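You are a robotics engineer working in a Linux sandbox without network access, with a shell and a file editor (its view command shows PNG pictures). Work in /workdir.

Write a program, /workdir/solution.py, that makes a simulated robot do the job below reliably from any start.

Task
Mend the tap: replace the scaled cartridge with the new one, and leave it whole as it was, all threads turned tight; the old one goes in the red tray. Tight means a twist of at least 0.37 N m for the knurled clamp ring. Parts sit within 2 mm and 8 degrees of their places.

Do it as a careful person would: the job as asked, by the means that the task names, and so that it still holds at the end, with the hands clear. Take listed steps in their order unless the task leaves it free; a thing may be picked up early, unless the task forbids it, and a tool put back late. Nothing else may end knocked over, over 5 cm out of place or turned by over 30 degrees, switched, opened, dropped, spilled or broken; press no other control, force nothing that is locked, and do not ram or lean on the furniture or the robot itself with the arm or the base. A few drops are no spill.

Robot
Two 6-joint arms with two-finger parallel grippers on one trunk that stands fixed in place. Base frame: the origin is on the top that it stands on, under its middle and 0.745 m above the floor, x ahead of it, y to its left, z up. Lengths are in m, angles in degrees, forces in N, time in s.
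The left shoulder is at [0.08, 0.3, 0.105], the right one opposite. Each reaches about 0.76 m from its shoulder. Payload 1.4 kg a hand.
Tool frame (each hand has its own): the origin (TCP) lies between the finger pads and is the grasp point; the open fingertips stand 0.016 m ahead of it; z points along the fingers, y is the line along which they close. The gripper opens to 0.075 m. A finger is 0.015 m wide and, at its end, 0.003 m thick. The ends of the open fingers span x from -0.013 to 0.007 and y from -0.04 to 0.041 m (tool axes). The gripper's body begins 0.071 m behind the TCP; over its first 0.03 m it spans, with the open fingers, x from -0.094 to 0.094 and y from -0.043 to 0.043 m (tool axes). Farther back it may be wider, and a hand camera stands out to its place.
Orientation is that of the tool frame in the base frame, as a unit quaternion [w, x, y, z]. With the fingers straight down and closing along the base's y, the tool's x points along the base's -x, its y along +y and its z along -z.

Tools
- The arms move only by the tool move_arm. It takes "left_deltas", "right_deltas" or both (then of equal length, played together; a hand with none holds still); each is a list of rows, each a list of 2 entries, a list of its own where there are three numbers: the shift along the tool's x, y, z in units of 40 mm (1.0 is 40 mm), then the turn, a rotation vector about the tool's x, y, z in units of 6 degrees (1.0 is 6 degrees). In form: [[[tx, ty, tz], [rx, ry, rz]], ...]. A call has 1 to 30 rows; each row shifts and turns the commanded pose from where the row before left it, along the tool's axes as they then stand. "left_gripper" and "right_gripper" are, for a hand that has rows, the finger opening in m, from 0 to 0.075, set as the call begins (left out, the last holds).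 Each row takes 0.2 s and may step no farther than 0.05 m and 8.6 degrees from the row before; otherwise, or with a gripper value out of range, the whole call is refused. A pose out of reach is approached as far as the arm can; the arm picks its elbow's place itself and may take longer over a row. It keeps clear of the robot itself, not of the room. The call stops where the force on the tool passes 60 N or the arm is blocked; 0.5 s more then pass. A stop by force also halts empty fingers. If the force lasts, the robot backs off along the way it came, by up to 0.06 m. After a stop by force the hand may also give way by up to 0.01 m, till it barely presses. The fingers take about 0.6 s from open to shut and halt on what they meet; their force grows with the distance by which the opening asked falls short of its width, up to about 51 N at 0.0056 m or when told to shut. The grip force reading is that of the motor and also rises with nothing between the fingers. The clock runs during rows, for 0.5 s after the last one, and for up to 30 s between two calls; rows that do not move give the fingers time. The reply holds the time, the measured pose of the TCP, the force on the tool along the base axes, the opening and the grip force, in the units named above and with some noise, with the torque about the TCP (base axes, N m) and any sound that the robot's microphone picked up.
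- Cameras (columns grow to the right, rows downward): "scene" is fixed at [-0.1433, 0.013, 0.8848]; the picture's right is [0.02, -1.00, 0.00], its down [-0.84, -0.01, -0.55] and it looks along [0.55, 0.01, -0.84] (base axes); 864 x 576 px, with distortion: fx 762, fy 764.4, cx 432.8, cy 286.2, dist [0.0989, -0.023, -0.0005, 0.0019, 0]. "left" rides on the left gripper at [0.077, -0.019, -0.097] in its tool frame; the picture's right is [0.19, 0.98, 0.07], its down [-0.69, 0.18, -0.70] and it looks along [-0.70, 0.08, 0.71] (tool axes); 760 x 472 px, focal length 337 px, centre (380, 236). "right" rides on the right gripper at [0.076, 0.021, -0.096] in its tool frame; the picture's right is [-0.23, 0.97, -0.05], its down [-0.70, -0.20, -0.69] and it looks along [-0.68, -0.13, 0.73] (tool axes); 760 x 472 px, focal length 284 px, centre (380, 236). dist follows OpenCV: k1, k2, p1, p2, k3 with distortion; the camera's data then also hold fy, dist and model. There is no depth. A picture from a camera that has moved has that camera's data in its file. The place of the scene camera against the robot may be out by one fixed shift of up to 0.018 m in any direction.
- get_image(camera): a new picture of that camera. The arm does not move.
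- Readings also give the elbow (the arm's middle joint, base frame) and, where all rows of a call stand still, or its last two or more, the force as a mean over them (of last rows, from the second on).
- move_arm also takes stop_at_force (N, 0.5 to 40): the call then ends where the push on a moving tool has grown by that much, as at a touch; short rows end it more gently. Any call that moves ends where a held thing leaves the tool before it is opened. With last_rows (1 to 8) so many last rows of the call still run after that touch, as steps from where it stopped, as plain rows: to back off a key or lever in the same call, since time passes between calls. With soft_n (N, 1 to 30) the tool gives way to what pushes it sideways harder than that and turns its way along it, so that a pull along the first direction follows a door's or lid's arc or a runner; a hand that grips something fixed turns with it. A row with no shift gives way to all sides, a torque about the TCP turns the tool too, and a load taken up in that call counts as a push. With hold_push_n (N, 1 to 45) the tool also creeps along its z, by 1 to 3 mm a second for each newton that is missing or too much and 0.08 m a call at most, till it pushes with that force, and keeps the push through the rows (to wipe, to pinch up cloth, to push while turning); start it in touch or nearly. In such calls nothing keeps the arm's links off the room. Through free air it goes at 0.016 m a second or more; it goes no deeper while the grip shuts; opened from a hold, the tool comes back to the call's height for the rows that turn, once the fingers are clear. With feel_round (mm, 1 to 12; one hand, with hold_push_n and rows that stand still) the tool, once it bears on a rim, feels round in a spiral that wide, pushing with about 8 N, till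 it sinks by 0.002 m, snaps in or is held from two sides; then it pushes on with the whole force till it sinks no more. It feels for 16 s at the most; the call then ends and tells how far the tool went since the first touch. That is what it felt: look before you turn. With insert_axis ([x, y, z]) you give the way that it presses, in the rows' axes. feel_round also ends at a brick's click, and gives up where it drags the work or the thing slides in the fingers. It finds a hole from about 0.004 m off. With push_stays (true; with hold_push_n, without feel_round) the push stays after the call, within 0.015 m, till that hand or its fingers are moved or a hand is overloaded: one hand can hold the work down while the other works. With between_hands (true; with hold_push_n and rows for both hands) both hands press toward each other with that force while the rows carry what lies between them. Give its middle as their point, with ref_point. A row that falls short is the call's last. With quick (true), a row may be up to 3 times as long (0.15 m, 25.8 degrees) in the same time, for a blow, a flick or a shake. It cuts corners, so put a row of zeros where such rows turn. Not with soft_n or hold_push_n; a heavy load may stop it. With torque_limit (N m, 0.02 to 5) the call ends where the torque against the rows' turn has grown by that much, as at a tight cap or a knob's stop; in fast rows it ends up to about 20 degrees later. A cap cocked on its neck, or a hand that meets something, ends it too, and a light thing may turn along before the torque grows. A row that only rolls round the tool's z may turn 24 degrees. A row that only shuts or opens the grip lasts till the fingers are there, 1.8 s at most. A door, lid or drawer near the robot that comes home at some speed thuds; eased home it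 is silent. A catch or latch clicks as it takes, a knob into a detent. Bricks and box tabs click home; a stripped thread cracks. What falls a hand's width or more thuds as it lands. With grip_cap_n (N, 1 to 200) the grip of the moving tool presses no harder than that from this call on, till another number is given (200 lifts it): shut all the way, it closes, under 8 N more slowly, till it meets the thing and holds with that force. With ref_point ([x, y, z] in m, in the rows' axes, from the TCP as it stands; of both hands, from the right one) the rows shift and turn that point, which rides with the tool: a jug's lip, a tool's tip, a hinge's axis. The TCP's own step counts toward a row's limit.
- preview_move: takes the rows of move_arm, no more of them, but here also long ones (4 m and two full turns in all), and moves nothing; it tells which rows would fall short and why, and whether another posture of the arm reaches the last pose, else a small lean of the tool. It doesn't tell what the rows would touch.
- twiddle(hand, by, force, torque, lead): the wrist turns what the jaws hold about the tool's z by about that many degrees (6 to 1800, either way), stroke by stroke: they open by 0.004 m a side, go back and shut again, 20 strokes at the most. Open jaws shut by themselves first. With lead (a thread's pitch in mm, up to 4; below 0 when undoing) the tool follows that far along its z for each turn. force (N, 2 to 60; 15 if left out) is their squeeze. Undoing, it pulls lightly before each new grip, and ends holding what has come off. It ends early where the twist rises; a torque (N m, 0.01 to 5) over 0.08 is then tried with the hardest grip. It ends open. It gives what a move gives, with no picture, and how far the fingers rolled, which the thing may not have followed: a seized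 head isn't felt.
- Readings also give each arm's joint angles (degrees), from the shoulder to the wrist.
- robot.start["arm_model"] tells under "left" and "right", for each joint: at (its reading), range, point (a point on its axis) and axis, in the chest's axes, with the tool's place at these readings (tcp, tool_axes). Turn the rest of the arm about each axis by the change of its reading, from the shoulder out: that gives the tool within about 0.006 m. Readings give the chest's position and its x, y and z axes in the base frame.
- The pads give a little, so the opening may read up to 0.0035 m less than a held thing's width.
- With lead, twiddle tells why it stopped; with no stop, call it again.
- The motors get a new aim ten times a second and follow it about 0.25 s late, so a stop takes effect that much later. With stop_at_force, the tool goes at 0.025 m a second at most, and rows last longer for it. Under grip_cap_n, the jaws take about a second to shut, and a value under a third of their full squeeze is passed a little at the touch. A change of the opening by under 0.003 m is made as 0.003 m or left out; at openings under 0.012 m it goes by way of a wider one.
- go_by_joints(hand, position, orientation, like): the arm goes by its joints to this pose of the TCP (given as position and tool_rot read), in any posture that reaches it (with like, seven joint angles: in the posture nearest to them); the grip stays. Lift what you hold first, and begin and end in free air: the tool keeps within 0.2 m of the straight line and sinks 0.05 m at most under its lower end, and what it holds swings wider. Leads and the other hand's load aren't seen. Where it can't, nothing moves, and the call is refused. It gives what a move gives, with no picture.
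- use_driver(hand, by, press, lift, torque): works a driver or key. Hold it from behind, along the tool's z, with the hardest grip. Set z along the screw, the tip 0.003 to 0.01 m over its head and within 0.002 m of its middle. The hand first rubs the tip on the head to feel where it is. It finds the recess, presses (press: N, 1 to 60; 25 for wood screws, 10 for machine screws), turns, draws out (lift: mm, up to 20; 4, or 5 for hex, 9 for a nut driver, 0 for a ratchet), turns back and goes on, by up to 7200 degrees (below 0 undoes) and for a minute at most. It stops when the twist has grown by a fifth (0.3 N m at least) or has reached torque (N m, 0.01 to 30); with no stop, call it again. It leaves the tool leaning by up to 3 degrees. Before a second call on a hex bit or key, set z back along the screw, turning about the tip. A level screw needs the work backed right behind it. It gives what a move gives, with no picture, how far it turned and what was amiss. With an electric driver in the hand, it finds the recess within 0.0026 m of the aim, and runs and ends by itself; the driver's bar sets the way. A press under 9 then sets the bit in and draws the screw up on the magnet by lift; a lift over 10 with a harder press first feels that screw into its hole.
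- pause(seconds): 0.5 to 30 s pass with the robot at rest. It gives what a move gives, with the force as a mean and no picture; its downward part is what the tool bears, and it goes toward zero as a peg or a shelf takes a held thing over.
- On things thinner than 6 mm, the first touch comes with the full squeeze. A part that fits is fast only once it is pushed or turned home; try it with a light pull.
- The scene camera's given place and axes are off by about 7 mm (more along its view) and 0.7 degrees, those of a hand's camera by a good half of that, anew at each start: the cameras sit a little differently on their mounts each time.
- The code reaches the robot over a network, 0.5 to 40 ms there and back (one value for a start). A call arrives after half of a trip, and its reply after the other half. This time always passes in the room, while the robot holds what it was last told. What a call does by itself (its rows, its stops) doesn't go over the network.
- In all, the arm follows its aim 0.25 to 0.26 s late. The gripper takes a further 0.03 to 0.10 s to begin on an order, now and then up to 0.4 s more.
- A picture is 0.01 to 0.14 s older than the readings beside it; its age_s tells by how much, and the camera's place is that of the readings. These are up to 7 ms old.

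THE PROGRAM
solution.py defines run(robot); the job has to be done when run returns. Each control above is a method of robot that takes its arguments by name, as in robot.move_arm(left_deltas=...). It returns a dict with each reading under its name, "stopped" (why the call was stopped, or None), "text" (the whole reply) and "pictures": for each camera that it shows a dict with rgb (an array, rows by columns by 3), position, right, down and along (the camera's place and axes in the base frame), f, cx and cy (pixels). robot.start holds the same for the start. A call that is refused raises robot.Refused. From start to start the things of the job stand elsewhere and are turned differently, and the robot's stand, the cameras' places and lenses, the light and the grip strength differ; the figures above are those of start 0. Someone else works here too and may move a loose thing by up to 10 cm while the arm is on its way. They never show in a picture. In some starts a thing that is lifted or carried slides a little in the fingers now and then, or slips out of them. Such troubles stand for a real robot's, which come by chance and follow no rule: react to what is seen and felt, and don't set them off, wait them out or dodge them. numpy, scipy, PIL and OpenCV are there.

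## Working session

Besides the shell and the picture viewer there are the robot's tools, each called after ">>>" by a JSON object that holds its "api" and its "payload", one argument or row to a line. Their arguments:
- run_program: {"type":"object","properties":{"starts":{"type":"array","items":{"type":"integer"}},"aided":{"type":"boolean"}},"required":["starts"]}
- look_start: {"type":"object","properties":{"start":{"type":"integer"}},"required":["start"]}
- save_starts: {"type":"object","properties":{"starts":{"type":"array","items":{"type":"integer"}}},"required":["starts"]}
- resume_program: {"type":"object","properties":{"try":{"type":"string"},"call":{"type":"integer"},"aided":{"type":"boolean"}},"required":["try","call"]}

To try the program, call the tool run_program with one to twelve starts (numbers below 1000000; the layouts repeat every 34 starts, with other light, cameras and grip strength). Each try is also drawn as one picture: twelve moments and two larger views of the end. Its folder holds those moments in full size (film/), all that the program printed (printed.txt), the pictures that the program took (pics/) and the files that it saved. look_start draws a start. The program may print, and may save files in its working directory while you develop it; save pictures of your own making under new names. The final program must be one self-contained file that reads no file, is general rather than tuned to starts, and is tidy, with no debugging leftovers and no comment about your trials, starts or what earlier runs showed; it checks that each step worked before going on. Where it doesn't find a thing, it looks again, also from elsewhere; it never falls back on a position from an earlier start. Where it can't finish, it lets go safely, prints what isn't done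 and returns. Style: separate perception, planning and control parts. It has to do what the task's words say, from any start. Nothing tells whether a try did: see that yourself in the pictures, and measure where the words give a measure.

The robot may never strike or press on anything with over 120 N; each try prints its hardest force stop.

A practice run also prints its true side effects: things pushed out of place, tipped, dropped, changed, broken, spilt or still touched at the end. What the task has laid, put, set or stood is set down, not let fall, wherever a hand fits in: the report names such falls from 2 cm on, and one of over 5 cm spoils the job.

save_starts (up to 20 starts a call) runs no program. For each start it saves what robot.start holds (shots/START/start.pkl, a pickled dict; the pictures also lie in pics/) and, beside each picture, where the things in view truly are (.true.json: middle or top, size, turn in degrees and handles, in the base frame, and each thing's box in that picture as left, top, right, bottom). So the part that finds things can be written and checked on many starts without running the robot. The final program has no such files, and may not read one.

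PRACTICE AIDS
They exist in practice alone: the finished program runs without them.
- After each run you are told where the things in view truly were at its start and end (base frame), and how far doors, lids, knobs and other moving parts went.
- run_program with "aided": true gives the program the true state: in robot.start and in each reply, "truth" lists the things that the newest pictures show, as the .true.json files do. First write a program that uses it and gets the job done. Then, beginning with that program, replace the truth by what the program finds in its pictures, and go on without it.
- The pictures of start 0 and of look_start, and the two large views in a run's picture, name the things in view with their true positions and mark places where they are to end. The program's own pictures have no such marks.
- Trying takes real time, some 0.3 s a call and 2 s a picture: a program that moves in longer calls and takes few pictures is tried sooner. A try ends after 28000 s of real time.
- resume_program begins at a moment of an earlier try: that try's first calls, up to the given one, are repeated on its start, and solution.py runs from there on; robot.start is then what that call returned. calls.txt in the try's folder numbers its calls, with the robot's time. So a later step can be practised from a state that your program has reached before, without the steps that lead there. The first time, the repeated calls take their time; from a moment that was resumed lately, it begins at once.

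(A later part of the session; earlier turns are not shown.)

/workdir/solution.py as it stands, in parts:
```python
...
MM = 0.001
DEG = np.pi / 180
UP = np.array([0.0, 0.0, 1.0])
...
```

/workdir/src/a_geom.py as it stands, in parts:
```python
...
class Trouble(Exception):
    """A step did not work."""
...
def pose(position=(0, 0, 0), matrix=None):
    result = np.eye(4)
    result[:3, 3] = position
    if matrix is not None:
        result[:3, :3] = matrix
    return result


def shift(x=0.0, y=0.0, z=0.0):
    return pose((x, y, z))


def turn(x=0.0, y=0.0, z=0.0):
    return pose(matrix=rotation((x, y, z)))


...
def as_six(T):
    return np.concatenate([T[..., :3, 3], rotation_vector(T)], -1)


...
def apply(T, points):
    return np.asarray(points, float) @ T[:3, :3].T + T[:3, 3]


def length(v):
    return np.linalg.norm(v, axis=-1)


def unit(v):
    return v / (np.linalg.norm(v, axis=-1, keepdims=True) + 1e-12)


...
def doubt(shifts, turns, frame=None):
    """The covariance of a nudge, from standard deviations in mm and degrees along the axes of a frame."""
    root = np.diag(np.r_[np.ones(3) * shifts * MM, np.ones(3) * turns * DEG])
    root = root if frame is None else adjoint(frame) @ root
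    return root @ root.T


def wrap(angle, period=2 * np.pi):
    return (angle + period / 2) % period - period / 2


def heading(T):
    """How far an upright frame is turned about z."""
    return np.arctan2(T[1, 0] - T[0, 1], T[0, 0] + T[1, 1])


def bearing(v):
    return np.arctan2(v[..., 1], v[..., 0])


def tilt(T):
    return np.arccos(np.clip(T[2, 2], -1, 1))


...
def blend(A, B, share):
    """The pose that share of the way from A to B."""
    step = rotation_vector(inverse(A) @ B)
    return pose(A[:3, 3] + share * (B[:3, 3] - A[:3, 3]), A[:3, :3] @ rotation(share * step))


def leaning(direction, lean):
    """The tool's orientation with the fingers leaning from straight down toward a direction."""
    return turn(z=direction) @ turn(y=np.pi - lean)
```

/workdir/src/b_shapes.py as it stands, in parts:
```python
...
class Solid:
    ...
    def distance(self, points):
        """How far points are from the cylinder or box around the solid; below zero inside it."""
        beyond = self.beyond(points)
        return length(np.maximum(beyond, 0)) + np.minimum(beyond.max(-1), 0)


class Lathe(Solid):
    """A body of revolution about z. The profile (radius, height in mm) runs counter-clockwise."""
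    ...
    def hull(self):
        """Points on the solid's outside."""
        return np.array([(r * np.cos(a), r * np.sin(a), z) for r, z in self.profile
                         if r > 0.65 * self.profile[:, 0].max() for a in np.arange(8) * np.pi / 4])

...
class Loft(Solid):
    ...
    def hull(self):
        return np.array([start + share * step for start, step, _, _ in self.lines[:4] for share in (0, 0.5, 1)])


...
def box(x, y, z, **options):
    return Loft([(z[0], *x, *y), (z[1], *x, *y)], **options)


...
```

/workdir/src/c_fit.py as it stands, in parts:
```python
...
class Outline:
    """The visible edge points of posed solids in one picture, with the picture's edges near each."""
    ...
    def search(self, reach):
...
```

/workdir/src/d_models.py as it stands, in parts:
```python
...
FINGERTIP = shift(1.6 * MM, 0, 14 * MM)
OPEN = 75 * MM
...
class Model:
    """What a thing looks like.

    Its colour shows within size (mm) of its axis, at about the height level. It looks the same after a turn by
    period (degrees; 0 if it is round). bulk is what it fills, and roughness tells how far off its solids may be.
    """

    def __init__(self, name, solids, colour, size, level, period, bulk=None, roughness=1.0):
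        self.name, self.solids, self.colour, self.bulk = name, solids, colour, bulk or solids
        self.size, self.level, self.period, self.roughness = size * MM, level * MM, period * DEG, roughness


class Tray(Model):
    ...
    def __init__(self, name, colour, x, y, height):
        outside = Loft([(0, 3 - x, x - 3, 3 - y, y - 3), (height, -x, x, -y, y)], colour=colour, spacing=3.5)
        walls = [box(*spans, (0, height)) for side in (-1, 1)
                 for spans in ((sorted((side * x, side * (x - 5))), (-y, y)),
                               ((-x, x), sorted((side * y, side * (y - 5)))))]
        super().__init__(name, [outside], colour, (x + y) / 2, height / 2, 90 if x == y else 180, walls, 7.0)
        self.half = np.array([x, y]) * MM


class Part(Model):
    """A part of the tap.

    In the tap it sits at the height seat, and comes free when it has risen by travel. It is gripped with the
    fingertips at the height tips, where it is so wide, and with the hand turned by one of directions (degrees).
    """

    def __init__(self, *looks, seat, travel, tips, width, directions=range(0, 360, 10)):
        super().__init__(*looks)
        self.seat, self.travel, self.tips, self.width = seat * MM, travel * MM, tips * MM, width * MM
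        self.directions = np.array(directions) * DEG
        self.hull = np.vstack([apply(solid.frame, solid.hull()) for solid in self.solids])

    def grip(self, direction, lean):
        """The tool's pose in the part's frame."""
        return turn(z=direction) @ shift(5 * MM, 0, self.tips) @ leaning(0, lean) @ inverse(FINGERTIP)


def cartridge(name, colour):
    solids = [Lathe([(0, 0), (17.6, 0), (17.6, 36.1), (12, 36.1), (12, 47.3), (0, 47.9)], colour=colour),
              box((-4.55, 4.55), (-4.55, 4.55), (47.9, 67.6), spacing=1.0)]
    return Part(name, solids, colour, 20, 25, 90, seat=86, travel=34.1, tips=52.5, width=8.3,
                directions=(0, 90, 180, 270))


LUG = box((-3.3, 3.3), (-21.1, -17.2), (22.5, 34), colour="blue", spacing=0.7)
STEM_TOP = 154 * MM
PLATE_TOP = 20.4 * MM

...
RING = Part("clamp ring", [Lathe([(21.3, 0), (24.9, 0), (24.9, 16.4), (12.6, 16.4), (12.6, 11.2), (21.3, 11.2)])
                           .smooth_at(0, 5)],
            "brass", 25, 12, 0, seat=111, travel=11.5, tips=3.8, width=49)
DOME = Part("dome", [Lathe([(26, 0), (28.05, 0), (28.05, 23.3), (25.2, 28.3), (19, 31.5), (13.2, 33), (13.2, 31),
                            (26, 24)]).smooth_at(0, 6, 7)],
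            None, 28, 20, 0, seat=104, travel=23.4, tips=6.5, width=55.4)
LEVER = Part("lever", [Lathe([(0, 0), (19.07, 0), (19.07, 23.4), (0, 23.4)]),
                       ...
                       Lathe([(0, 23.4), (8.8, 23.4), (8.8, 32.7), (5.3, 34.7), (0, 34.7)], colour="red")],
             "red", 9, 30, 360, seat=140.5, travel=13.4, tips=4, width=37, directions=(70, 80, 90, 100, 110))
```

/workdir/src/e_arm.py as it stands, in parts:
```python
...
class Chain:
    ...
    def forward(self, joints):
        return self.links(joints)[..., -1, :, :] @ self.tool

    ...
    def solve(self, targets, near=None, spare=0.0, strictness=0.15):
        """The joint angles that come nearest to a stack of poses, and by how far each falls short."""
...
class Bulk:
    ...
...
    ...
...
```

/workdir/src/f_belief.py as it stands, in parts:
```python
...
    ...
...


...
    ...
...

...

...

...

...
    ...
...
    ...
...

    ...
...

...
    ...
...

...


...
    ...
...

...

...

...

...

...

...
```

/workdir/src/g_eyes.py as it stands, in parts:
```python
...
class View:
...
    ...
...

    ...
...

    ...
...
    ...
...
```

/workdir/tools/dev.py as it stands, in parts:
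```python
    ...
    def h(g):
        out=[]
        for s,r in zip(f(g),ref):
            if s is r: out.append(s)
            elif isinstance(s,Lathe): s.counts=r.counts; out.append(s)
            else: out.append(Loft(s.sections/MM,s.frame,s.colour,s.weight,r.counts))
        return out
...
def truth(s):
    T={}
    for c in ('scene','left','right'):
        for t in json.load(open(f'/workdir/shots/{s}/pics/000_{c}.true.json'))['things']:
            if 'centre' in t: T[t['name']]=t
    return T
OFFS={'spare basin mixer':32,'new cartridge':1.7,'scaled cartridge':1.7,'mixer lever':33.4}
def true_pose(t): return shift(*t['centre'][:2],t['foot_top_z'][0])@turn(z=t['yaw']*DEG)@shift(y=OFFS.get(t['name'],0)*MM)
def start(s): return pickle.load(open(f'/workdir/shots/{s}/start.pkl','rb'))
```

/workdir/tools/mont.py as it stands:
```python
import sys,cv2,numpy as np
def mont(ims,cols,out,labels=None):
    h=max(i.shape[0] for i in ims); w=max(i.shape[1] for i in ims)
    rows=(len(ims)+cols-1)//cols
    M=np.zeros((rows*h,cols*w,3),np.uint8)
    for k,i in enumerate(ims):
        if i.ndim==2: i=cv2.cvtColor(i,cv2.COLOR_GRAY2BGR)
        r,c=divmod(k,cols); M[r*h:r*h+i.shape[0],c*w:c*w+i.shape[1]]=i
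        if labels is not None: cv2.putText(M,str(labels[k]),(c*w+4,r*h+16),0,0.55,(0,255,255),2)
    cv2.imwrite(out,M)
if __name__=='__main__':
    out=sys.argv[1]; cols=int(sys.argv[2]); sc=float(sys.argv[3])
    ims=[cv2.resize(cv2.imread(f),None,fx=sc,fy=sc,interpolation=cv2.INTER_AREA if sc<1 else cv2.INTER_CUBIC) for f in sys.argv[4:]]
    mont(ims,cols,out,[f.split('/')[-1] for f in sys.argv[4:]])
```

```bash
            free = ~np.where(pull > 0, joints >= self.high - spare, joints <= self.low + spare)
            slopes = slopes * free[:, None]
            step = np.linalg.solve(slopes.swapaxes(1, 2) @ slopes + 1e-6 * np.eye(6), (pull * free)[..., None])[..., 0]
            if np.abs(step).max() < 1e-5:
                break
            step /= np.maximum(1, np.abs(step).max(1, keepdims=True) / 0.3)
            joints = np.clip(joints + step, self.low + spare, self.high - spare)
        return joints, length(error)

    def margin(self, joints):
        """How far the nearest joint is from its end."""
        return np.minimum(joints - self.low, self.high - joints).min(-1)


class Bulk:
    """Balls that cover an arm, from the base to the fingers."""

    def __init__(self, chain, camera):
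        self.chain, self.camera = chain, camera / MM
        shoulder, elbow, wrist = chain.points[1:4]
        self.trunk = [(0, chain.foot + UP * z, 0.04) for z in (0.03, 0.07)]
        self.trunk += [(2, shoulder + share * (elbow - shoulder), 0.036) for share in (0, 0.17, 0.34, 0.51, 0.7)]
        self.limb = [(3, elbow + share * (wrist - elbow), 0.05 - 0.012 * share) for share in np.linspace(0, 1, 6)]
        self.limb += [(4, apply(chain.tool, np.array(point) * MM), 0.035) for point in ((-108, 0, -165), (-85, 0, -210))]
        self.first_of_hand = len(self.trunk) + len(self.limb)

    def hand(self, opening):
        """Rows of x, y, z and radius in the tool frame."""
        rows = [(-43, 0, -165, 35), (-43, 0, -120, 35), (*self.camera + (6, 0, -7), 21),
                (*self.camera * (0.45, 0.6, 1.15), 12)]
        for side, half in ((-1, -opening / MM / 2), (1, opening / MM / 2)):
            rows += [(x, side * 27, -88, 19) for x in (-78, -46, -12)]
            rows += [(x, half + side * y, z, r) for x, y, z, r in (
                (0, 17, -62, 16), (-44, 17, -62, 16), (-1, 10, -36, 9), (-42, 10, -36, 9),
                (3, 4, -12, 4), (-24, 4, -12, 4), (2, 1.5, 11, 2))]
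        return np.array(rows) * MM

    def balls(self, joints, opening, load=np.zeros((0, 3))):
        """Their middles for each posture, and their radii; load are more points in the tool frame."""
        hand = np.vstack([self.hand(opening), np.c_[load, np.zeros(len(load))]])
        links, points, radii = zip(*self.trunk, *self.limb, *((6, apply(self.chain.tool, b[:3]), b[3]) for b in hand))
        frames = self.chain.links(joints)[..., list(links), :3, :]
        return (frames @ np.c_[np.array(points), np.ones(len(points))][..., None])[..., 0], np.array(radii)
E
cat > src/f_belief.py <<'E'


# ======================================================================================
# Perception, part 2: what is believed about the things, the cameras and the arms
# ======================================================================================

class Estimate:
    """A pose, and how its error (a nudge in its own frame) follows from the errors of the filter's numbers."""

    def __init__(self, T, slopes):
        self.pose, self.slopes = T, slopes

    def __matmul__(self, other):
        return Estimate(self.pose @ other.pose, adjoint(inverse(other.pose)) @ self.slopes + other.slopes)

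    def inverse(self):
        return Estimate(inverse(self.pose), -adjoint(self.pose) @ self.slopes)


class Filter:
    """One Kalman filter over the errors of all frames."""

    def __init__(self):
        self.frames, self.covariance = [], np.zeros((0, 0))

    def add(self, frame, covariance):
        slots = slice(len(self.covariance), len(self.covariance) + len(covariance))
        self.covariance = np.pad(self.covariance, (0, len(covariance)))
        self.covariance[slots, slots] = covariance
        self.frames.append(frame)
        return slots

    def spread(self, estimate):
        return estimate.slopes @ self.covariance @ estimate.slopes.T

    def update(self, estimate, prior, mean, covariance):
        """Takes in a fit of an estimate's nudge that started from the given prior."""
        gain = self.covariance @ estimate.slopes.T @ np.linalg.inv(prior)
        self.covariance = self.covariance - gain @ (prior - covariance) @ gain.T
        self.covariance = (self.covariance + self.covariance.T) / 2
        for frame in self.frames:
            frame.correct((gain @ mean)[frame.slots])


class Frame:
    """An uncertain pose in a parent frame."""

    def __init__(self, filter_, parent, T, covariance):
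        self.filter, self.parent, self.pose = filter_, parent, T
        self.slots = filter_.add(self, covariance)

    def own_slopes(self):
        return np.eye(6)

    def estimate(self):
        slopes = np.zeros((6, len(self.filter.covariance)))
        slopes[:, self.slots] = self.own_slopes()
        own = Estimate(self.pose, slopes)
        return self.parent.estimate() @ own if self.parent else own

    def seen_from(self, other):
        return other.estimate().inverse() @ self.estimate()

    @property
    def place(self):
        """The pose in the base frame."""
        return self.parent.place @ self.pose if self.parent else self.pose

    @property
    def position(self):
        return self.place[:3, 3]

    def within(self, other):
        return inverse(other.place) @ self.place

    def correct(self, change):
        self.pose = self.pose @ nudge(change)

    def loosen(self, covariance):
        self.filter.covariance[self.slots, self.slots] += covariance

    def attach(self, parent, T, covariance, inherited=(0, 0, 0, 0, 0, 0)):
        """Puts the frame at T in a new parent; the marked parts of its error stay what they were."""
        change = np.eye(len(self.filter.covariance))
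        change[self.slots] = self.seen_from(parent).slopes * np.array(inherited)[:, None]
        self.filter.covariance = change @ self.filter.covariance @ change.T
        self.parent, self.pose = parent, T
        self.loosen(covariance)


class Hand(Frame):
    """Where a tool truly is. Each joint is off its reading by a steady offset and by play that changes."""
    OFFSET, PLAY = 1.8 * DEG, 0.35 * DEG

    def __init__(self, filter_, start, side):
        super().__init__(filter_, None, None, np.diag(np.repeat([self.OFFSET, self.PLAY], 6) ** 2))
        self.side, self.chain, self.errors = side, Chain(start, side), np.zeros(12)
        self.joints = self.chain.home
        self.read(start)
        mount = inverse(self.chain.forward(self.joints)) @ Picture(start["pictures"][side]).given
        self.camera = Frame(filter_, self, mount, doubt((2.5, 2.5, 4), 0.35))
        self.bulk = Bulk(self.chain, mount[:3, 3])

    @property
    def offsets(self):
        return self.errors[:6] + self.errors[6:]

    def read(self, reply):
        w, x, y, z = reply[self.side + "_tool_rot"]
        tool = pose(reply[self.side + "_position"], Rotation.from_quat([x, y, z, w]).as_matrix())
        angles = np.array(reply[self.side + "_joint angles"])[self.chain.used] * DEG
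        joints = self.chain.solve(tool, angles, -10 * DEG)[0][0]
        travel = np.abs(joints - self.joints)
        keep = np.ones(len(self.filter.covariance))
        keep[self.slots][6:] = np.exp(-np.minimum(travel / (10 * DEG), 0.03) - travel / (25 * DEG)
                                      - travel.max() / (80 * DEG))
        self.filter.covariance *= np.outer(keep, keep)
        self.filter.covariance += np.diag((1 - keep ** 2) * self.PLAY ** 2)
        self.joints, self.opening = joints, reply[self.side + "_gripper_width"]
        self.correct(self.errors * (keep[self.slots] - 1))

    def correct(self, change):
        self.errors = self.errors + change
        self.pose = self.chain.forward(self.joints + self.offsets)

    def own_slopes(self):
        slopes = np.kron(np.eye(2), self.pose[:3, :3].T) @ self.chain.slopes(self.joints + self.offsets)[1]
        return np.c_[slopes, slopes]

    def readings_for(self, targets, near=None):
        """The joint readings at which the tool is truly at each target, and by how far it falls short."""
        joints, short = self.chain.solve(targets, near, -6 * DEG)
        return joints - self.offsets, short

    def balls(self, joints=None, opening=None, **load):
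        joints = self.joints if joints is None else joints
        return self.bulk.balls(joints + self.offsets, self.opening if opening is None else opening, **load)


class Thing(Frame):
    """A thing of the job. It has no parent while it is not known where it is."""

    def __init__(self, filter_, model):
        super().__init__(filter_, None, np.eye(4), doubt(1, 1))
        self.model, self.name, self.seated = model, model.name, False

    def attach(self, *arguments, **options):
        super().attach(*arguments, **options)
        self.seated = False

    def lose(self):
        self.parent, self.pose, self.seated = None, self.place, False


class World:
    """All frames that the job needs."""

    def __init__(self, start):
        self.filter = Filter()
        self.table = Frame(self.filter, None, np.eye(4), doubt((0, 0, 7), 0))
        self.hands = self.left, self.right = [Hand(self.filter, start, side) for side in ("left", "right")]
        scene = Frame(self.filter, None, Picture(start["pictures"]["scene"]).given, doubt((9, 9, 14), 0.6))
        self.cameras = {"scene": scene, "left": self.left.camera, "right": self.right.camera}
        self.things = [Thing(self.filter, model) for model in (
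            TAP, GREY_TRAY, RED_TRAY, OLD_CARTRIDGE, NEW_CARTRIDGE, RING, DOME, LEVER)]
        self.tap, self.grey_tray, self.red_tray, self.old, self.new, self.ring, self.dome, self.lever = self.things
        for part in (self.old, self.ring, self.dome, self.lever):
            self.seat(part)

    def seat(self, part):
        part.attach(self.tap, shift(z=part.model.seat), doubt(0.1, 0.1))
        part.seated = True

    def known(self, frame):
        return frame in (self.table, *self.hands) or (frame is not None and self.known(frame.parent))

    def held_by(self, hand):
        return next((thing for thing in self.things if thing.parent is hand), None)

    def members(self, thing):
        """A thing and the parts that are seated in it."""
        return [thing] + [part for part in self.things if part.seated and part.parent is thing]

    def inside(self, tray, positions):
        """How far positions lie within the outline of a tray."""
        return (tray.model.half - np.abs(apply(inverse(tray.place), positions)[..., :2])).min(-1)

    def floor(self, positions):
        """The height of what a thing would stand on at each position."""
        height = np.zeros(np.shape(positions)[:-1])
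        for tray in filter(self.known, (self.grey_tray, self.red_tray)):
            height = np.where(self.inside(tray, positions) > 0, Tray.FLOOR, height)
        return height + self.table.position[2]

    def stand(self, thing, place, covariance, **options):
        """Notes that a thing rests on the table or in a tray, at a pose in the base frame."""
        thing.attach(self.table, inverse(self.table.place) @ place, covariance, **options)
E
cat > src/g_eyes.py <<'E'


# ======================================================================================
# Perception, part 3: following and finding things in one picture
# ======================================================================================

class View:
    """One picture, read with the help of what is believed, and adding to it."""
    ENOUGH_POINTS = 40

    def __init__(self, world, name, data):
        self.world, self.camera, self.picture = world, world.cameras[name], Picture(data)

    def shape(self, thing):
        """The solids of a thing and of its seated parts, with their poses in its frame."""
        return [(solid, member.within(thing)) for member in self.world.members(thing) for solid in member.model.solids]

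    def screens(self, thing, T):
        """The solids that may hide a thing which is at T in the camera frame."""
        from_base, members = inverse(self.camera.place), self.world.members(thing)
        screens = [(solid, from_base @ other.place) for other in self.world.things
                   if other not in members and self.world.known(other) for solid in other.model.bulk]
        for hand in self.world.hands:
            screens += [(solid, from_base @ hand.place) for solid in hand_solids(hand.opening)]
            balls = list(zip(*hand.balls()))
            balls = balls[:len(hand.bulk.trunk)] if hand.camera is self.camera else balls
            screens += [(Ball(middle, radius), from_base) for middle, radius in balls if radius > 10 * MM]

        def cone(solid, place):
            middle = apply(place @ solid.frame, solid.centre)
            return unit(middle), np.arcsin(min(solid.radius / length(middle), 1))

        rays, widths = map(np.array, zip(*(cone(solid, T @ own) for solid, own in self.shape(thing))))
        return [screen for screen, (ray, width) in ((screen, cone(*screen)) for screen in screens)
                if (np.arccos(np.clip(rays @ ray, -1, 1)) < widths + width + 0.05).any()]

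    def scene(self, thing, T):
        shape, screens = self.shape(thing), self.screens(thing, T)
        return Scene(self.picture, lambda numbers: [(solid, T @ nudge(numbers) @ own) for solid, own in shape], screens)

    def prior(self, thing, seen):
        """The doubt about where a thing is seen, with what the model and the lens may be off by."""
        distance, roughness = length(seen.pose[:3, 3]) / MM, thing.model.roughness
        along_ray = swing(UP, inverse(seen.pose)[:3, 3])
        return self.world.filter.spread(seen) + doubt(np.array([0.0007, 0.0007, 0.004]) * distance * roughness,
                                                      (0.15 + 0.1 * distance / (thing.model.size / MM + 30)) * roughness,
                                                      along_ray)

    def check_mount(self):
        """Finds how a hand's camera sits, from the fingers in its picture."""
        seen = self.camera.parent.seen_from(self.camera)
        solids, prior = hand_solids(self.camera.parent.opening, 1.0), self.world.filter.spread(seen) + doubt(0.15, 0.1)
        fit = best_fit(Scene(self.picture, lambda numbers: [(s, seen.pose @ nudge(numbers)) for s in solids]), prior)
        if fit.support > 0.25:
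            self.world.filter.update(seen, prior, fit.numbers, fit.covariance)

    def upset(self, thing):
        """How a thing may have been moved unseen: by a slide in the fingers, or by a push on the table."""
        if thing.parent in self.world.hands:
            return doubt((3, 0.3, 4), (1, 7, 1.5), inverse(thing.pose))
        if thing.parent is self.world.tap:
            return doubt((1, 1, 4), 3)
        return doubt((9, 9, 2), (1, 1, 7), pose(matrix=thing.place[:3, :3].T))

    def follow(self, thing, needed=0.28):
        """Refines a thing's pose. Tells whether it is there, or None if too little of it would show."""
        seen = thing.seen_from(self.camera)
        scene, prior, upset = self.scene(thing, seen.pose), self.prior(thing, seen), self.upset(thing)
        if len(scene.outline(np.zeros(6)).index) < self.ENOUGH_POINTS:
            return None
        fit, moved = best_fit(scene, prior, 2), best_fit(scene, prior + upset)
        was_moved = moved.merit > 1.15 * fit.merit + 4 and moved.support > 1.1 * fit.support
        if was_moved:
            fit, prior = moved, prior + upset
        if fit.support < needed:
            return False
        if was_moved:
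            thing.loosen(upset)
        self.world.filter.update(seen, prior, fit.numbers, fit.covariance)
        return True

    def hints(self, thing, count=5):
        """Positions on the table where the picture has a patch of the thing's colour, or of many edges."""
        model, cell = thing.model, 4 * MM
        x, y = np.meshgrid(np.arange(0.0, 0.72, cell), np.arange(-0.5, 0.76, cell), indexing="ij")
        grid = np.dstack([x, y, 0 * x + self.world.table.position[2]])
        points = apply(inverse(self.camera.place), grid + UP * model.level)
        pixels = self.picture.project(points)
        shown = (self.picture.shows(pixels) & (points[..., 2] > 0.03)).astype(np.float32)
        if model.colour:
            value = tint(self.picture.sample(pixels), model.colour).astype(np.float32)
        else:
            value = length(self.picture.sample(pixels, self.picture.field(None, 1.5)))

        def mean(radius):
            total, weight = (cv2.GaussianBlur(image, (0, 0), radius / cell) for image in (value * shown, shown))
            return total / (weight + 1e-3)

        contrast = (mean(0.55 * model.size) - mean(model.size + 0.04)) * shown
        peaks = (contrast == ndimage.maximum_filter(contrast, int(1.5 * model.size / cell) + 3)) & (contrast > 0.02)
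        return grid[peaks][np.argsort(-contrast[peaks])[:count]]

    def scan(self, thing, hint):
        """The poses around a hint at which the thing's outline lies best on edges, with their scores."""
        model, from_base = thing.model, inverse(self.camera.place)
        hint = hint * [1, 1, 0] + UP * (self.world.floor(hint) if isinstance(model, Part) else hint[2])
        pixel = length(apply(from_base, hint)) / self.picture.focal[0]
        span = 0.7 * model.size + 8 * MM
        steps = np.linspace(-span, span, int(np.clip(span / pixel / 1.4, 7, 25)))
        blur = max(2.0, round((steps[1] - steps[0]) / pixel * 0.7))
        moves = np.array([(x, y, 0) for x in steps for y in steps])
        found = []
        screens = self.screens(thing, from_base @ pose(hint))
        for angle in np.arange(0, max(model.period, 1e-6), (15 if model.period == np.pi / 2 else 9) * DEG):
            T = from_base @ pose(hint) @ turn(z=angle)
            outline = Outline(self.picture, [(solid, T @ own) for solid, own in self.shape(thing)], screens)
            chosen = np.arange(len(outline.index))[::len(outline.index) // 130 + 1]
            if len(outline.index) >= self.ENOUGH_POINTS:
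                points = outline.points[chosen] + (moves @ from_base[:3, :3].T)[:, None]
                scores = outline.rough_score(self.picture.project(points), chosen, blur) * blur / (len(chosen) + 20)
                found.append((scores.max(), pose(hint + moves[scores.argmax()]) @ turn(z=angle)))
        return sorted(found, key=lambda item: -item[0])[:2]

    def search(self, thing):
        """Looks all over the table for a thing. Gives how sure the best find is, and its pose in the base frame."""
        guesses = sorted((guess for hint in self.hints(thing) for guess in self.scan(thing, hint)),
                         key=lambda item: -item[0])[:4]
        before, best = thing.pose, (0.0, None)
        for _, guess in guesses:
            self.world.stand(thing, guess, doubt((4, 4, 1.5), (0.3, 0.3, 6)))
            seen = thing.seen_from(self.camera)
            prior = self.prior(thing, seen)
            prior = np.linalg.inv(np.linalg.inv(prior) + np.linalg.inv(
                doubt((4, 4, 40), 10, swing(UP, inverse(seen.pose)[:3, 3]))))
            scene = self.scene(thing, seen.pose)
            fit = best_fit(scene, prior, 2)
            whole = sum(len(rows) for rows in edge_rows(scene.solids(fit.numbers))) * 0.25
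            sureness = fit.support * min(1, fit.count / whole) ** 0.5
            if sureness > best[0]:
                best = (sureness, guess @ turn(z=fit.numbers[5]))
        thing.parent, thing.pose = None, before
        return best
E
python3 - <<'E'
p='/workdir/src/c_fit.py'; s=open(p).read()
a=s.index('class Fit:')
s=s[:a].replace("def __init__(self, picture, solids):\n        self.picture = picture\n        rows","def __init__(self, picture, solids, screens=()):\n        self.picture = picture\n        rows").replace("hidden(rows[keep, :3], solids)]","hidden(rows[keep, :3], [*solids, *screens])]")+'''class Scene:
    """A picture, a function that poses solids in its camera's frame by some numbers, and what may hide them."""

    def __init__(self, picture, solids, screens=()):
        self.picture, self.solids, self.screens = picture, solids, screens

    def outline(self, numbers):
        return Outline(self.picture, self.solids(numbers), self.screens)


class Fit:
    """Finds the numbers of a scene at which its solids best meet the edges; prior is their covariance about zero."""
    SHARED = 5.0  # neighbouring edge points share their errors, so this many count as one

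    def __init__(self, scene, prior, start, reaches=(4, 2)):
        self.scene, self.prior, self.numbers = scene, np.linalg.inv(prior), start
        self.covariance, self.support, self.count, self.total = prior, 0.0, 0, 0.0
        for reach in reaches:
            self.refine(reach)

    @property
    def merit(self):
        return self.total * np.exp(-0.008 * self.numbers @ self.prior @ self.numbers)

    def refine(self, reach):
        outline = self.scene.outline(self.numbers)
        self.count = len(outline.index)
        if self.count < 8:
            self.support = self.total = 0.0
            return
        slopes = np.array([outline.offsets(self.scene.solids(self.numbers + step)) / 1e-5
                           for step in 1e-5 * np.eye(len(self.numbers))]).T
        outline.search(reach)
        change = np.zeros(len(self.numbers))
        for sigma in np.geomspace(0.6 * reach, max(0.2 * reach, 0.55), 8):
            misses = outline.found - (slopes @ change)[:, None]
            match = outline.score * np.exp(-0.5 * (misses / sigma) ** 2)
            share = match / (match.sum(1, keepdims=True) + 0.2)
            trust = outline.weight / (self.SHARED * (0.7 * sigma) ** 2)
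            information = slopes.T @ (slopes * (trust * share.sum(1))[:, None]) + self.prior
            pull = slopes.T @ (trust * (share * misses).sum(1)) - self.prior @ (self.numbers + change)
            change += np.linalg.solve(information, pull)
        self.numbers = self.numbers + change
        self.covariance = np.linalg.inv(information)
        self.total = float(np.minimum((outline.score * np.exp(-0.5 * (misses / 0.8) ** 2)).max(1), 1) @ outline.weight)
        self.support = self.total / outline.weight.sum()


def rough_guesses(scene, prior, keep):
    """A few different guesses for the numbers of a scene, best first, from a random search over the prior."""
    root, start = np.linalg.cholesky(prior), np.zeros(len(prior))
    outline = scene.outline(start)
    chosen = np.arange(len(outline.index))[::len(outline.index) // 220 + 1]
    if not len(chosen):
        return [start]
    moved = [np.vstack(edge_rows(scene.solids(0.02 * column)))[outline.index[chosen], :3] for column in root.T]
    slopes = (scene.picture.project(np.array(moved)) - outline.pixels[chosen]) / 0.02
    flat = slopes.reshape(len(root), -1)
    metric = 2 * flat @ flat.T / flat.shape[1]
    if np.trace(metric) < 1.5 ** 2:
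        return [start]

    def scores(trials, blur):
        total = outline.rough_score(outline.pixels[chosen] + np.tensordot(trials, slopes, 1), chosen, blur)
        return total * np.exp(-0.012 * (trials ** 2).sum(1))

    def distinct(trials, values, count, apart):
        picked = []
        while len(picked) < count and values.max() > -np.inf:
            picked.append(trials[np.argmax(values)])
            gaps = trials - picked[-1]
            values = np.where(((gaps @ metric) * gaps).sum(1) < apart ** 2, -np.inf, values)
        return np.array(picked)

    random, draws = np.random.default_rng(0), int(np.clip(6 * np.trace(metric), 400, 6000))
    trials = random.normal(size=(draws, len(root))) * random.uniform(0.4, 1.5, (draws, 1))
    best = distinct(trials, scores(trials, 3.0), 3 * keep, 5.0)
    for blur, size in ((3.0, 3.0), (3.0, 2.0), (1.5, 1.5), (1.5, 1.0), (1.5, 0.7)):
        local = np.linalg.cholesky(np.linalg.inv(metric / size ** 2 + 4 * np.eye(len(root))))
        trials = best[:, None] + random.normal(size=(60, len(root))) @ local.T * np.linspace(0, 1, 60)[:, None] ** 0.3
        values = scores(trials.reshape(-1, len(root)), blur).reshape(len(best), -1)
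        best, values = trials[np.arange(len(best)), values.argmax(1)], values.max(1)
    return [root @ guess for guess in distinct(best, values, keep, 2.0)]


def best_fit(scene, prior, keep=3):
    """The best of the fits that begin at the rough guesses."""
    fit = max((Fit(scene, prior, guess) for guess in rough_guesses(scene, prior, keep)), key=lambda f: f.merit)
    fit.refine(2)
    return fit
'''
open(p,'w').write(s)
E
cat > tools/t_find.py <<'E'
exec(open('/workdir/tools/dev.py').read())
for s in eval(sys.argv[1]):
    st=start(s); W=World(st); T=truth(s); out=[]; t0=time.time()
    v=View(W,'scene',st['pictures']['scene'])
    for th,n in ((W.tap,'spare basin mixer'),(W.grey_tray,'grey spares tray'),(W.red_tray,'red tray'),(W.new,'new cartridge')):
        sure,P=v.search(th)
        if P is None or n not in T: out.append('%.2f none'%sure); continue
        E=inverse(true_pose(T[n]))@P; d=length(E[:2,3])*1000; a=wrap(heading(E),th.model.period)/DEG
        ok=d<40 and (abs(a)<8 or th is W.new)
        out.append('%.2f %3.0f %4.0f%s'%(sure,d,a,' ' if ok else '!'))
        if ok: W.stand(th,P,doubt((20,20,1),(0.3,0.3,6))); v.follow(th)
    print(s,' | '.join(out),'%.1fs'%(time.time()-t0),flush=True)
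E
export OMP_NUM_THREADS=1 OPENBLAS_NUM_THREADS=1; python3 tools/t_find.py "range(20)" > /tmp/o1 2>&1 & python3 tools/t_find.py "range(20,40)" > /tmp/o2 2>&1; wait; cat /tmp/o1 /tmp/o2
```

```text
0 0.62  13   -0  | 0.80  12    2  | 0.69   2    0  | 0.64  10    0  7.6s
1 0.56  34    0  | 0.80   6   -0  | 0.67   8    0  | 0.55   8   -6  7.5s
2 0.56  26   -0  | 0.85  14   -0  | 0.69  24    0  | 0.56  18   12  6.5s
3 0.60  16   -1  | 0.92  10   -1  | 0.59  17   -3  | 0.63  16    2  7.3s
4 0.59  12   -1  | 0.60   8   -0  | 0.80   9   -0  | 0.60   8   -1  7.3s
5 0.51  16   -0  | 0.63  22   -0  | 0.78  20   -0  | 0.57  24    1  6.8s
6 0.44  19    1  | 0.61  15    0  | 0.75  11   -2  | 0.60   9    3  7.3s
7 0.65  37   -0  | 0.78 383  -89! | 0.74  29   -1  | 0.62  23    0  6.2s
8 0.52  24    0  | 0.72   7   -0  | 0.27  25   -8! | 0.65   9   -2  7.3s
9 0.57  36    0  | 0.85  32    1  | 0.73  34    1  | 0.57  31   13  6.7s
10 0.51  33    0  | 0.78  14   -0  | 0.93   7   -0  | 0.58   6  -23  6.9s
11 0.56  22   -0  | 0.85  19    0  | 0.63  12   -0  | 0.57  16    0  7.2s
12 0.49  11   -0  | 0.67   4   -0  | 0.26 497   -2! | 0.60   5   -0  7.1s
13 0.58   3   -0  | 0.80   7   -1  | 0.25 223  -37! | 0.54   6    3  6.5s
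14 0.47  30   -1  | 0.71  32   -1  | 0.30 258   31! | 0.50  28    8  6.7s
15 0.62  21    0  | 0.94  26   -1  | 0.86   9   -1  | 0.34 none 7.3s
16 0.58  25   -1  | 0.73  19   -0  | 0.87  28   -1  | 0.57  19   -3  7.1s
17 0.51  38   -1  | 0.79  16   -1  | 0.88  26   -0  | 0.63  19   -8  6.6s
18 0.49  24   -1  | 0.82  22    0  | 0.37 243   23! | 0.57  27   -8  6.9s
19 0.54  13   -0  | 0.75   7   -0  | 0.71   9   -0  | 0.61   5    0  7.5s
20 0.57  23    1  | 0.81  20    1  | 0.83  26    1  | 0.26 409  -20! 7.3s
21 0.59   6    1  | 0.79   6   -0  | 0.37 817    8! | 0.62   9    6  7.4s
22 0.58  33    0  | 0.78  38    0  | 0.79  33    0  | 0.55  41   24! 6.9s
23 0.62  26    0  | 0.69  26   -0  | 0.48  23   -0  | 0.59  23  -12  7.8s
24 0.61  11   -0  | 0.86   4   -0  | 0.82   1    0  | 0.63   5   -5  7.3s
25 0.57   9    1  | 0.88  15    1  | 0.83  15    0  | 0.26 483    5! 7.6s
26 0.48  21   -0  | 0.52  15    0  | 0.83  13   -0  | 0.23 468    7! 7.2s
27 0.64   7    0  | 0.89  10   -0  | 0.83   4    1  | 0.60   6    3  7.1s
28 0.51   2   -1  | 0.61  11   -0  | 0.78   5   -0  | 0.55   8   -6  6.2s
29 0.54  13   -0  | 0.82  12   -2  | 0.58  17    1  | 0.61  14  -28  6.9s
30 0.56  21   -0  | 0.79  29    0  | 0.73  22    0  | 0.61  27    5  6.8s
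31 0.51  17    0  | 0.77  21    0  | 0.68  23    0  | 0.56  23    3  6.8s
32 0.61  22   -0  | 0.76  27    0  | 0.82  22    1  | 0.21 none 7.4s
33 0.56   3   -0  | 0.62   4    0  | 0.52   7    1  | 0.62   1   -3  7.0s
34 0.60  10    0  | 0.56  48   -3! | 0.81   7    0  | 0.59  25   -8  7.3s
35 0.58   6    0  | 0.76   9   -1  | 0.78   5   -0  | 0.52  12    2  6.4s
36 0.57  17    0  | 0.82  15    0  | 0.86  10    0  | 0.58  11   -6  7.0s
37 0.57  14   -1  | 0.78  18   -1  | 0.77  19   -1  | 0.62  12   -3  7.1s
38 0.56  29   -1  | 0.55  14   -1  | 0.83  15   -0  | 0.58  15    1  6.4s
39 0.52  26   -1  | 0.87  28   -1  | 0.68  22   -0  | 0.30 366   40! 6.7s
```

```bash
cd /workdir && cat > /tmp/a.py <<'E'
exec(open('/workdir/tools/dev.py').read())
import re
rows=[]
for s in (0,3,7,13):
    D,PV=pickle.load(open(f'runs/016_start{s}/id.pkl','rb')); W=World(start(s)); h=W.left
    t0=time.time(); q,short=h.chain.solve(np.array([p[1] for p in PV])); t1=time.time()-t0
    C,R=h.balls(q,0.075); nt=len(h.bulk.trunk); k=h.bulk.first_of_hand-2
    d=length(C[:,:nt,None]-C[:,None,k:])-R[:nt,None]-R[None,k:]
    for p,dd,sh in zip(PV,d,short):
        i,j=np.unravel_index(dd.argmin(),dd.shape); m=re.search(r'short by ([\d.]+) m',p[2])
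        rows.append((dd.min()*1000,'body' in p[2],i,j,sh>1e-4,'joint' in p[2],float(m.group(1))*1000 if m else 0))
print(t1,'ik mismatch',sum(r[4]!=r[5] for r in rows))
rows.sort()
print(' '.join('%s%.0f(%d,%d)'%('X' if r[1] else 'o',r[0],r[2],r[3]) for r in rows if (r[0]>-8 and r[1]) or (r[0]<20 and not r[1])))
print((h.bulk.hand(0.075)*1000).round().astype(int).tolist()[:14])
E
python3 /tmp/a.py
```

```text
0.006940126419067383 ik mismatch 5
X-8(2,19) X-7(2,4) X-7(2,4) X-6(2,10) X-6(2,9) X-6(2,20) X-5(2,9) X-5(3,4) X-5(2,4) X-4(2,19) X-4(2,9) X-3(2,4) X-2(2,4) o-2(4,4) X-2(2,10) X-2(2,15) o-2(4,4) X-2(2,9) X-1(2,13) o-1(3,4) o0(3,4) X1(3,4) X2(3,4) o2(3,4) X2(2,20) X2(2,19) X2(2,10) X2(2,11) o2(4,4) X2(3,4) o2(4,4) X3(2,23) X3(2,9) o3(2,10) X4(2,9) o4(2,9) o5(2,23) X5(2,10) X6(2,9) o6(2,4) X6(2,9) X6(2,19) o7(2,19) o7(4,4) o8(2,20) o8(2,4) o8(2,9) X8(2,21) o8(2,15) o8(2,19) o8(2,19) o8(4,4) X9(2,21) X9(3,9) X9(2,13) o10(2,21) o10(2,4) o10(2,9) o10(2,4) o10(2,4) o11(4,4) o11(2,4) o11(4,4) o11(2,19) X11(2,21) X11(2,23) o12(4,4) o12(2,4) o12(2,19) o12(2,11) X12(1,4) o12(2,19) o13(2,22) o13(2,20) o14(2,19) o14(2,25) o14(2,10) o14(3,4) o14(3,4) o14(2,11) o14(2,9) o15(2,4) o15(2,21) o15(2,19) o16(2,19) o16(2,20) o16(4,4) o16(2,19) o16(2,4) o16(2,19) o17(2,14) o17(3,4) o18(2,4) o19(2,15) o19(2,4) o19(2,9) o20(2,11) o20(3,19)
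[[-43, 0, -165, 35], [-43, 0, -120, 35], [86, -18, -101, 21], [36, -11, -108, 12], [-78, -27, -88, 19], [-46, -27, -88, 19], [-12, -27, -88, 19], [0, -54, -62, 16], [-44, -54, -62, 16], [-1, -48, -36, 9], [-42, -48, -36, 9], [3, -42, -12, 4], [-24, -42, -12, 4], [2, -39, 11, 2]]
```

```bash
cd /workdir && python3 - <<'E'
p='src/d_models.py'; s=open(p).read()
s=s.replace('''(47.9, 67.6), spacing=1.0)]
    return Part(name, solids, colour, 20, 25, 90, seat=86, travel=34.1, tips=52.5, width=8.3,
''','''(47.9, 67.6), spacing=1.0),
              box((-3.3, 3.3), (-21.1, -17.2), (22.5, 34), colour=colour, spacing=1.0)]
    return Part(name, solids, colour, 20, 25, 360, seat=86, travel=34.1, lift=34.1, tips=52.5, width=8.3,
''').replace('''LUG = box((-3.3, 3.3), (-21.1, -17.2), (22.5, 34), colour="blue", spacing=0.7)
STEM_TOP = 154 * MM
''','').replace("travel=11.5,","travel=11.5, lift=43,").replace("travel=23.4,","travel=23.4, lift=50,").replace("travel=13.4, tips=4, width=37, directions","travel=13.4, lift=13.4, tips=4, width=37,\n             directions")
s=s.replace('''    In the tap it sits at the height seat, and comes free when it has risen by travel. It is gripped with the
    fingertips at the height tips, where it is so wide, and with the hand turned by one of directions (degrees).
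''','''    In the tap it sits at the height seat. It comes free when it has risen by travel, and is above everything
    when it has risen by lift. It is gripped with the fingertips at the height tips, where it is so wide, and with
    the hand turned by one of directions (degrees).
''').replace('''seat, travel, tips, width, directions=range(0, 360, 10)):
        super().__init__(*looks)
        self.seat, self.travel, self.tips, self.width = seat * MM, travel * MM, tips * MM, width * MM
''','''seat, travel, lift, tips, width, directions=range(0, 360, 10)):
        super().__init__(*looks)
        self.seat, self.travel, self.lift, self.tips, self.width = np.array([seat, travel, lift, tips, width]) * MM
''')
open(p,'w').write(s)
p='src/g_eyes.py'; s=open(p).read()
s=s.replace('''        for angle in np.arange(0, max(model.period, 1e-6), (15 if model.period == np.pi / 2 else 9) * DEG):
''','''        for angle in np.arange(0, max(model.period, 1e-6), model.scan_step):
''')
s=s.replace('''    def search(self, thing):
        """Looks all over the table for a thing. Gives how sure the best find is, and its pose in the base frame."""
        guesses = sorted((guess for hint in self.hints(thing) for guess in self.scan(thing, hint)),
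''','''    def search(self, thing, near, radius):
        """Looks for a thing around a position. Gives how sure the best find is, and its pose in the base frame."""
        guesses = sorted((guess for hint in self.hints(thing, near, radius) for guess in self.scan(thing, hint)),
''').replace("def hints(self, thing, count=5):","def hints(self, thing, near, radius, count=4):").replace('''        return grid[peaks]''','''        peaks &= length((grid - near)[..., :2]) < radius
        return grid[peaks]''')
s+='''
    def key_scores(self, part, headings):
        """How well the picture bears out each heading of a standing cartridge, by its stem and its lug."""
        T = part.within(self.camera)
        body, *marks = part.model.solids
        screens, scores = self.screens(part, T) + [(body, T)], []
        for angle in headings - heading(part.place):
            outline = Outline(self.picture, [(solid, T @ turn(z=angle)) for solid in marks], screens)
            if not len(outline.index):
                return np.zeros(len(headings))
            outline.search(3)
            agreement = np.minimum((outline.score * np.exp(-0.5 * (outline.found / 1.3) ** 2)).max(1), 1)
            scores.append(np.sum(agreement - 0.25))
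        return np.array(scores)
'''
open(p,'w').write(s)
p='src/d_models.py'; s=open(p).read()
s=s.replace('''    period (degrees; 0 if it is round). bulk is what it fills, and roughness tells how far off its solids may be.
''','''    period (degrees; 0 if it is round), and much the same after a turn by scan_step. bulk is what it fills, and
    roughness tells how far off its solids may be.
''').replace("period, bulk=None, roughness=1.0):","period, scan_step=9, bulk=None, roughness=1.0):").replace('''        self.size, self.level, self.period, self.roughness = size * MM, level * MM, period * DEG, roughness
''','''        self.size, self.level, self.roughness = size * MM, level * MM, roughness
        self.period, self.scan_step = period * DEG, scan_step * DEG
''').replace("else 180, walls, 7.0)","else 180, 9, walls, 7.0)").replace("colour, 20, 25, 360, seat","colour, 20, 25, 360, 120, seat")
open(p,'w').write(s)
E
cat > src/h_plan.py <<'E'


# ======================================================================================
# Planning: where to grip, to look and to put things down, and how to get there
# ======================================================================================

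MAST = Lathe([(0, 0), (55, 0), (55, 900), (0, 900)])


def raised(T, height, back=0.0):
    """A tool pose lifted, and drawn back toward the side of its camera."""
    return pose(unit(T[:3, 0] * [1, 1, 0]) * back + UP * height) @ T


def lookout(grip):
    """From where the hand's camera sees what is to be gripped."""
    return raised(grip, 45 * MM, 25 * MM)


def cheapest(options, costs, purpose):
    best = int(np.argmin(costs))
    if not np.isfinite(costs[best]):
        raise Trouble("no reachable pose to " + purpose)
    return options[best]


class Planner:
    LEAN = 22 * DEG

    def __init__(self, world):
        self.world = world

    def gap(self, points, ignore=()):
        """How far points are from the things that no hand holds."""
        gaps = MAST.distance(points)
        for thing in self.world.things:
            if self.world.known(thing) and thing not in ignore and thing.parent not in self.world.hands:
                for solid in thing.model.bulk:
                    gaps = np.minimum(gaps, solid.distance(apply(inverse(thing.place @ solid.frame), points)))
        return gaps

    def clearance(self, hand, joints, opening=None, ignore=(), travelling=False):
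        """How near an arm comes to anything in each posture. In travel its load and fingertips count in full."""
        held = self.world.held_by(hand)
        load = apply(held.pose, held.model.hull) if held and travelling else np.zeros((0, 3))
        middles, radii = hand.balls(joints, opening, load=load)
        trunk, wrist = len(hand.bulk.trunk), hand.bulk.first_of_hand - 2

        def between(first, first_radii, second, second_radii):
            return (length(first[:, :, None] - second[:, None]) - first_radii[:, None] - second_radii).min((1, 2))

        other_middles, other_radii = next(other for other in self.world.hands if other is not hand).balls()
        as_read = hand.balls(joints - hand.offsets, opening, load=load)[0]
        above = middles[..., 2] - radii - self.world.table.position[2] - Tray.FLOOR
        return np.min([(self.gap(middles[:, trunk:], ignore) - radii[trunk:]).min(1),
                       above[:, trunk:][:, travelling | (radii[trunk:] > 5 * MM)].min(1),
                       between(middles[:, trunk:], radii[trunk:], other_middles[None], other_radii) - 12 * MM,
                       2 * (between(as_read[:, :trunk], radii[:trunk], as_read[:, wrist:], radii[wrist:]) - 11 * MM)], 0)

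    def cost(self, hand, targets, opening=None, ignore=()):
        """How awkward each tool pose is; infinite where it cannot be taken."""
        joints, short = hand.readings_for(targets)
        margin = np.minimum(hand.chain.margin(joints), (joints[:, 2] - hand.chain.low[2]) / 3 - 3 * DEG)
        costs = np.full(len(joints), np.inf)
        fine = np.flatnonzero((short < 0.3 * MM) & (margin > 2 * DEG))
        if len(fine):
            clearance = self.clearance(hand, joints[fine], opening, ignore)
            costs[fine] = (2 * np.maximum(1 - margin[fine] / (10 * DEG), 0) ** 2 + 0.2 * joints[fine, 5] ** 2
                           + np.where(clearance > 2 * MM, 4 * np.maximum(1 - clearance / (25 * MM), 0) ** 2, np.inf))
        return costs.reshape(np.shape(targets)[:-2])

    def route(self, hand, target, opening=None):
        """Joint readings along a clear way to a tool pose."""
        (goal,), (short,) = hand.readings_for(target)
        if short > 1 * MM or hand.chain.margin(goal) < 0:
            raise Trouble("a pose is out of reach")

        def detour(joints, height, inward):
            T = hand.chain.forward(joints)
            away = (T[:3, 3] - hand.chain.foot) * [1, 1, 0]
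            T = pose(UP * height + unit(away) * np.clip(0.27 - length(away), -inward, inward)) @ T
            return hand.chain.solve(T, joints, 2 * DEG, 0.03)[0][0] if height or inward else joints

        def rated(corners):
            way = np.vstack([np.linspace(a, b, int(np.abs(b - a).max() / (4 * DEG)) + 2)
                             for a, b in zip(corners, corners[1:])])
            gone = np.r_[0, np.cumsum(np.abs(np.diff(way, axis=0)) @ [0.3, 0.2, 0.2, 0.1, 0.1, 0.08])]
            clearance = self.clearance(hand, way, opening, travelling=True)
            wanted = np.min([clearance[0] + 0.15 * gone, clearance[-1] + 0.15 * (gone[-1] - gone), 0 * gone + 0.028], 0)
            return np.max(wanted - clearance), gone[-1], way

        heights = (0, 0.04, 0.09, 0.15)
        ways = [rated([hand.joints, goal])]
        for first, last, inward in sorted(itertools.product(heights, heights, (0, 0.1)), key=sum)[1:]:
            if ways[-1][0] < 4 * MM:
                break
            ways.append(rated([hand.joints, detour(hand.joints, first, inward), detour(goal, last, inward), goal]))
        return min(ways, key=lambda way: max(way[0], 4 * MM) + 0.01 * way[1])[2]

    def rest(self, hand, outward=20 * DEG):
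        """A raised pose, turned away from the other arm."""
        direction = outward * np.sign(hand.chain.foot[1])
        return pose(hand.chain.foot) @ turn(z=direction) @ shift(0.25, 0, 0.2) @ leaning(0, self.LEAN)

    def viewpoint(self, hand, point, distance, leans=(0, 12, 24), ignore=(), directions=lambda angle: 0 * angle):
        """A tool pose whose camera sees a point past the fingertips. directions gives a cost for each direction."""
        ray = np.array([-np.sin(22 * DEG), 0, np.cos(22 * DEG)])
        angles, leans = np.array(list(itertools.product(range(0, 360, 15), leans))).T * DEG
        options = np.array([pose(point) @ leaning(angle, lean) @ pose(-hand.camera.pose[:3, 3] - distance * ray)
                            for angle, lean in zip(angles, leans)])
        sights = point - (options[:, None, :3, :3] @ ray) * np.linspace(0.03, distance, 10)[:, None]
        blocked = np.clip(1 - self.gap(sights, ignore).min(1) / 0.02, 0, 2)
        return cheapest(options, self.cost(hand, options, OPEN) + 3 * blocked + directions(angles), "look from")

    def hold(self, hand):
        """Where the shut fingers press on the tap's plate, rolled so that the hand stays low."""
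        tap = self.world.tap
        outward = bearing(tap.position - hand.chain.foot)
        other = bearing(tap.position - self.world.left.chain.foot)
        choices = np.array(list(itertools.product(range(-40, 41, 10), (46, 52), (90, -90)))) * DEG
        options = [pose(tap.position + UP * PLATE_TOP) @ turn(z=outward + aside) @ shift(-41 * MM) @ leaning(0, lean)
                   @ turn(z=roll) @ inverse(FINGERTIP) for aside, lean, roll in choices]
        costs = self.cost(hand, [T @ shift(z=-25 * MM) for T in options], 0.0)
        costs += self.cost(hand, options, 0.0, self.world.members(tap)) + 2 * np.cos(outward + choices[:, 0] - other)
        return cheapest(options, costs + 3 * choices[:, 0] ** 2 - 4 * choices[:, 1] - 0.3 * choices[:, 2], "hold the tap")

    def on_tap(self):
        return [thing for thing in self.world.things if self.world.tap in (thing, thing.parent)]

    def cost_on_tap(self, part, grips):
        """What it costs the left hand to slide a part on or off the tap with each of the grips."""
        seated = self.world.tap.place @ shift(z=part.model.seat) @ np.array(grips)
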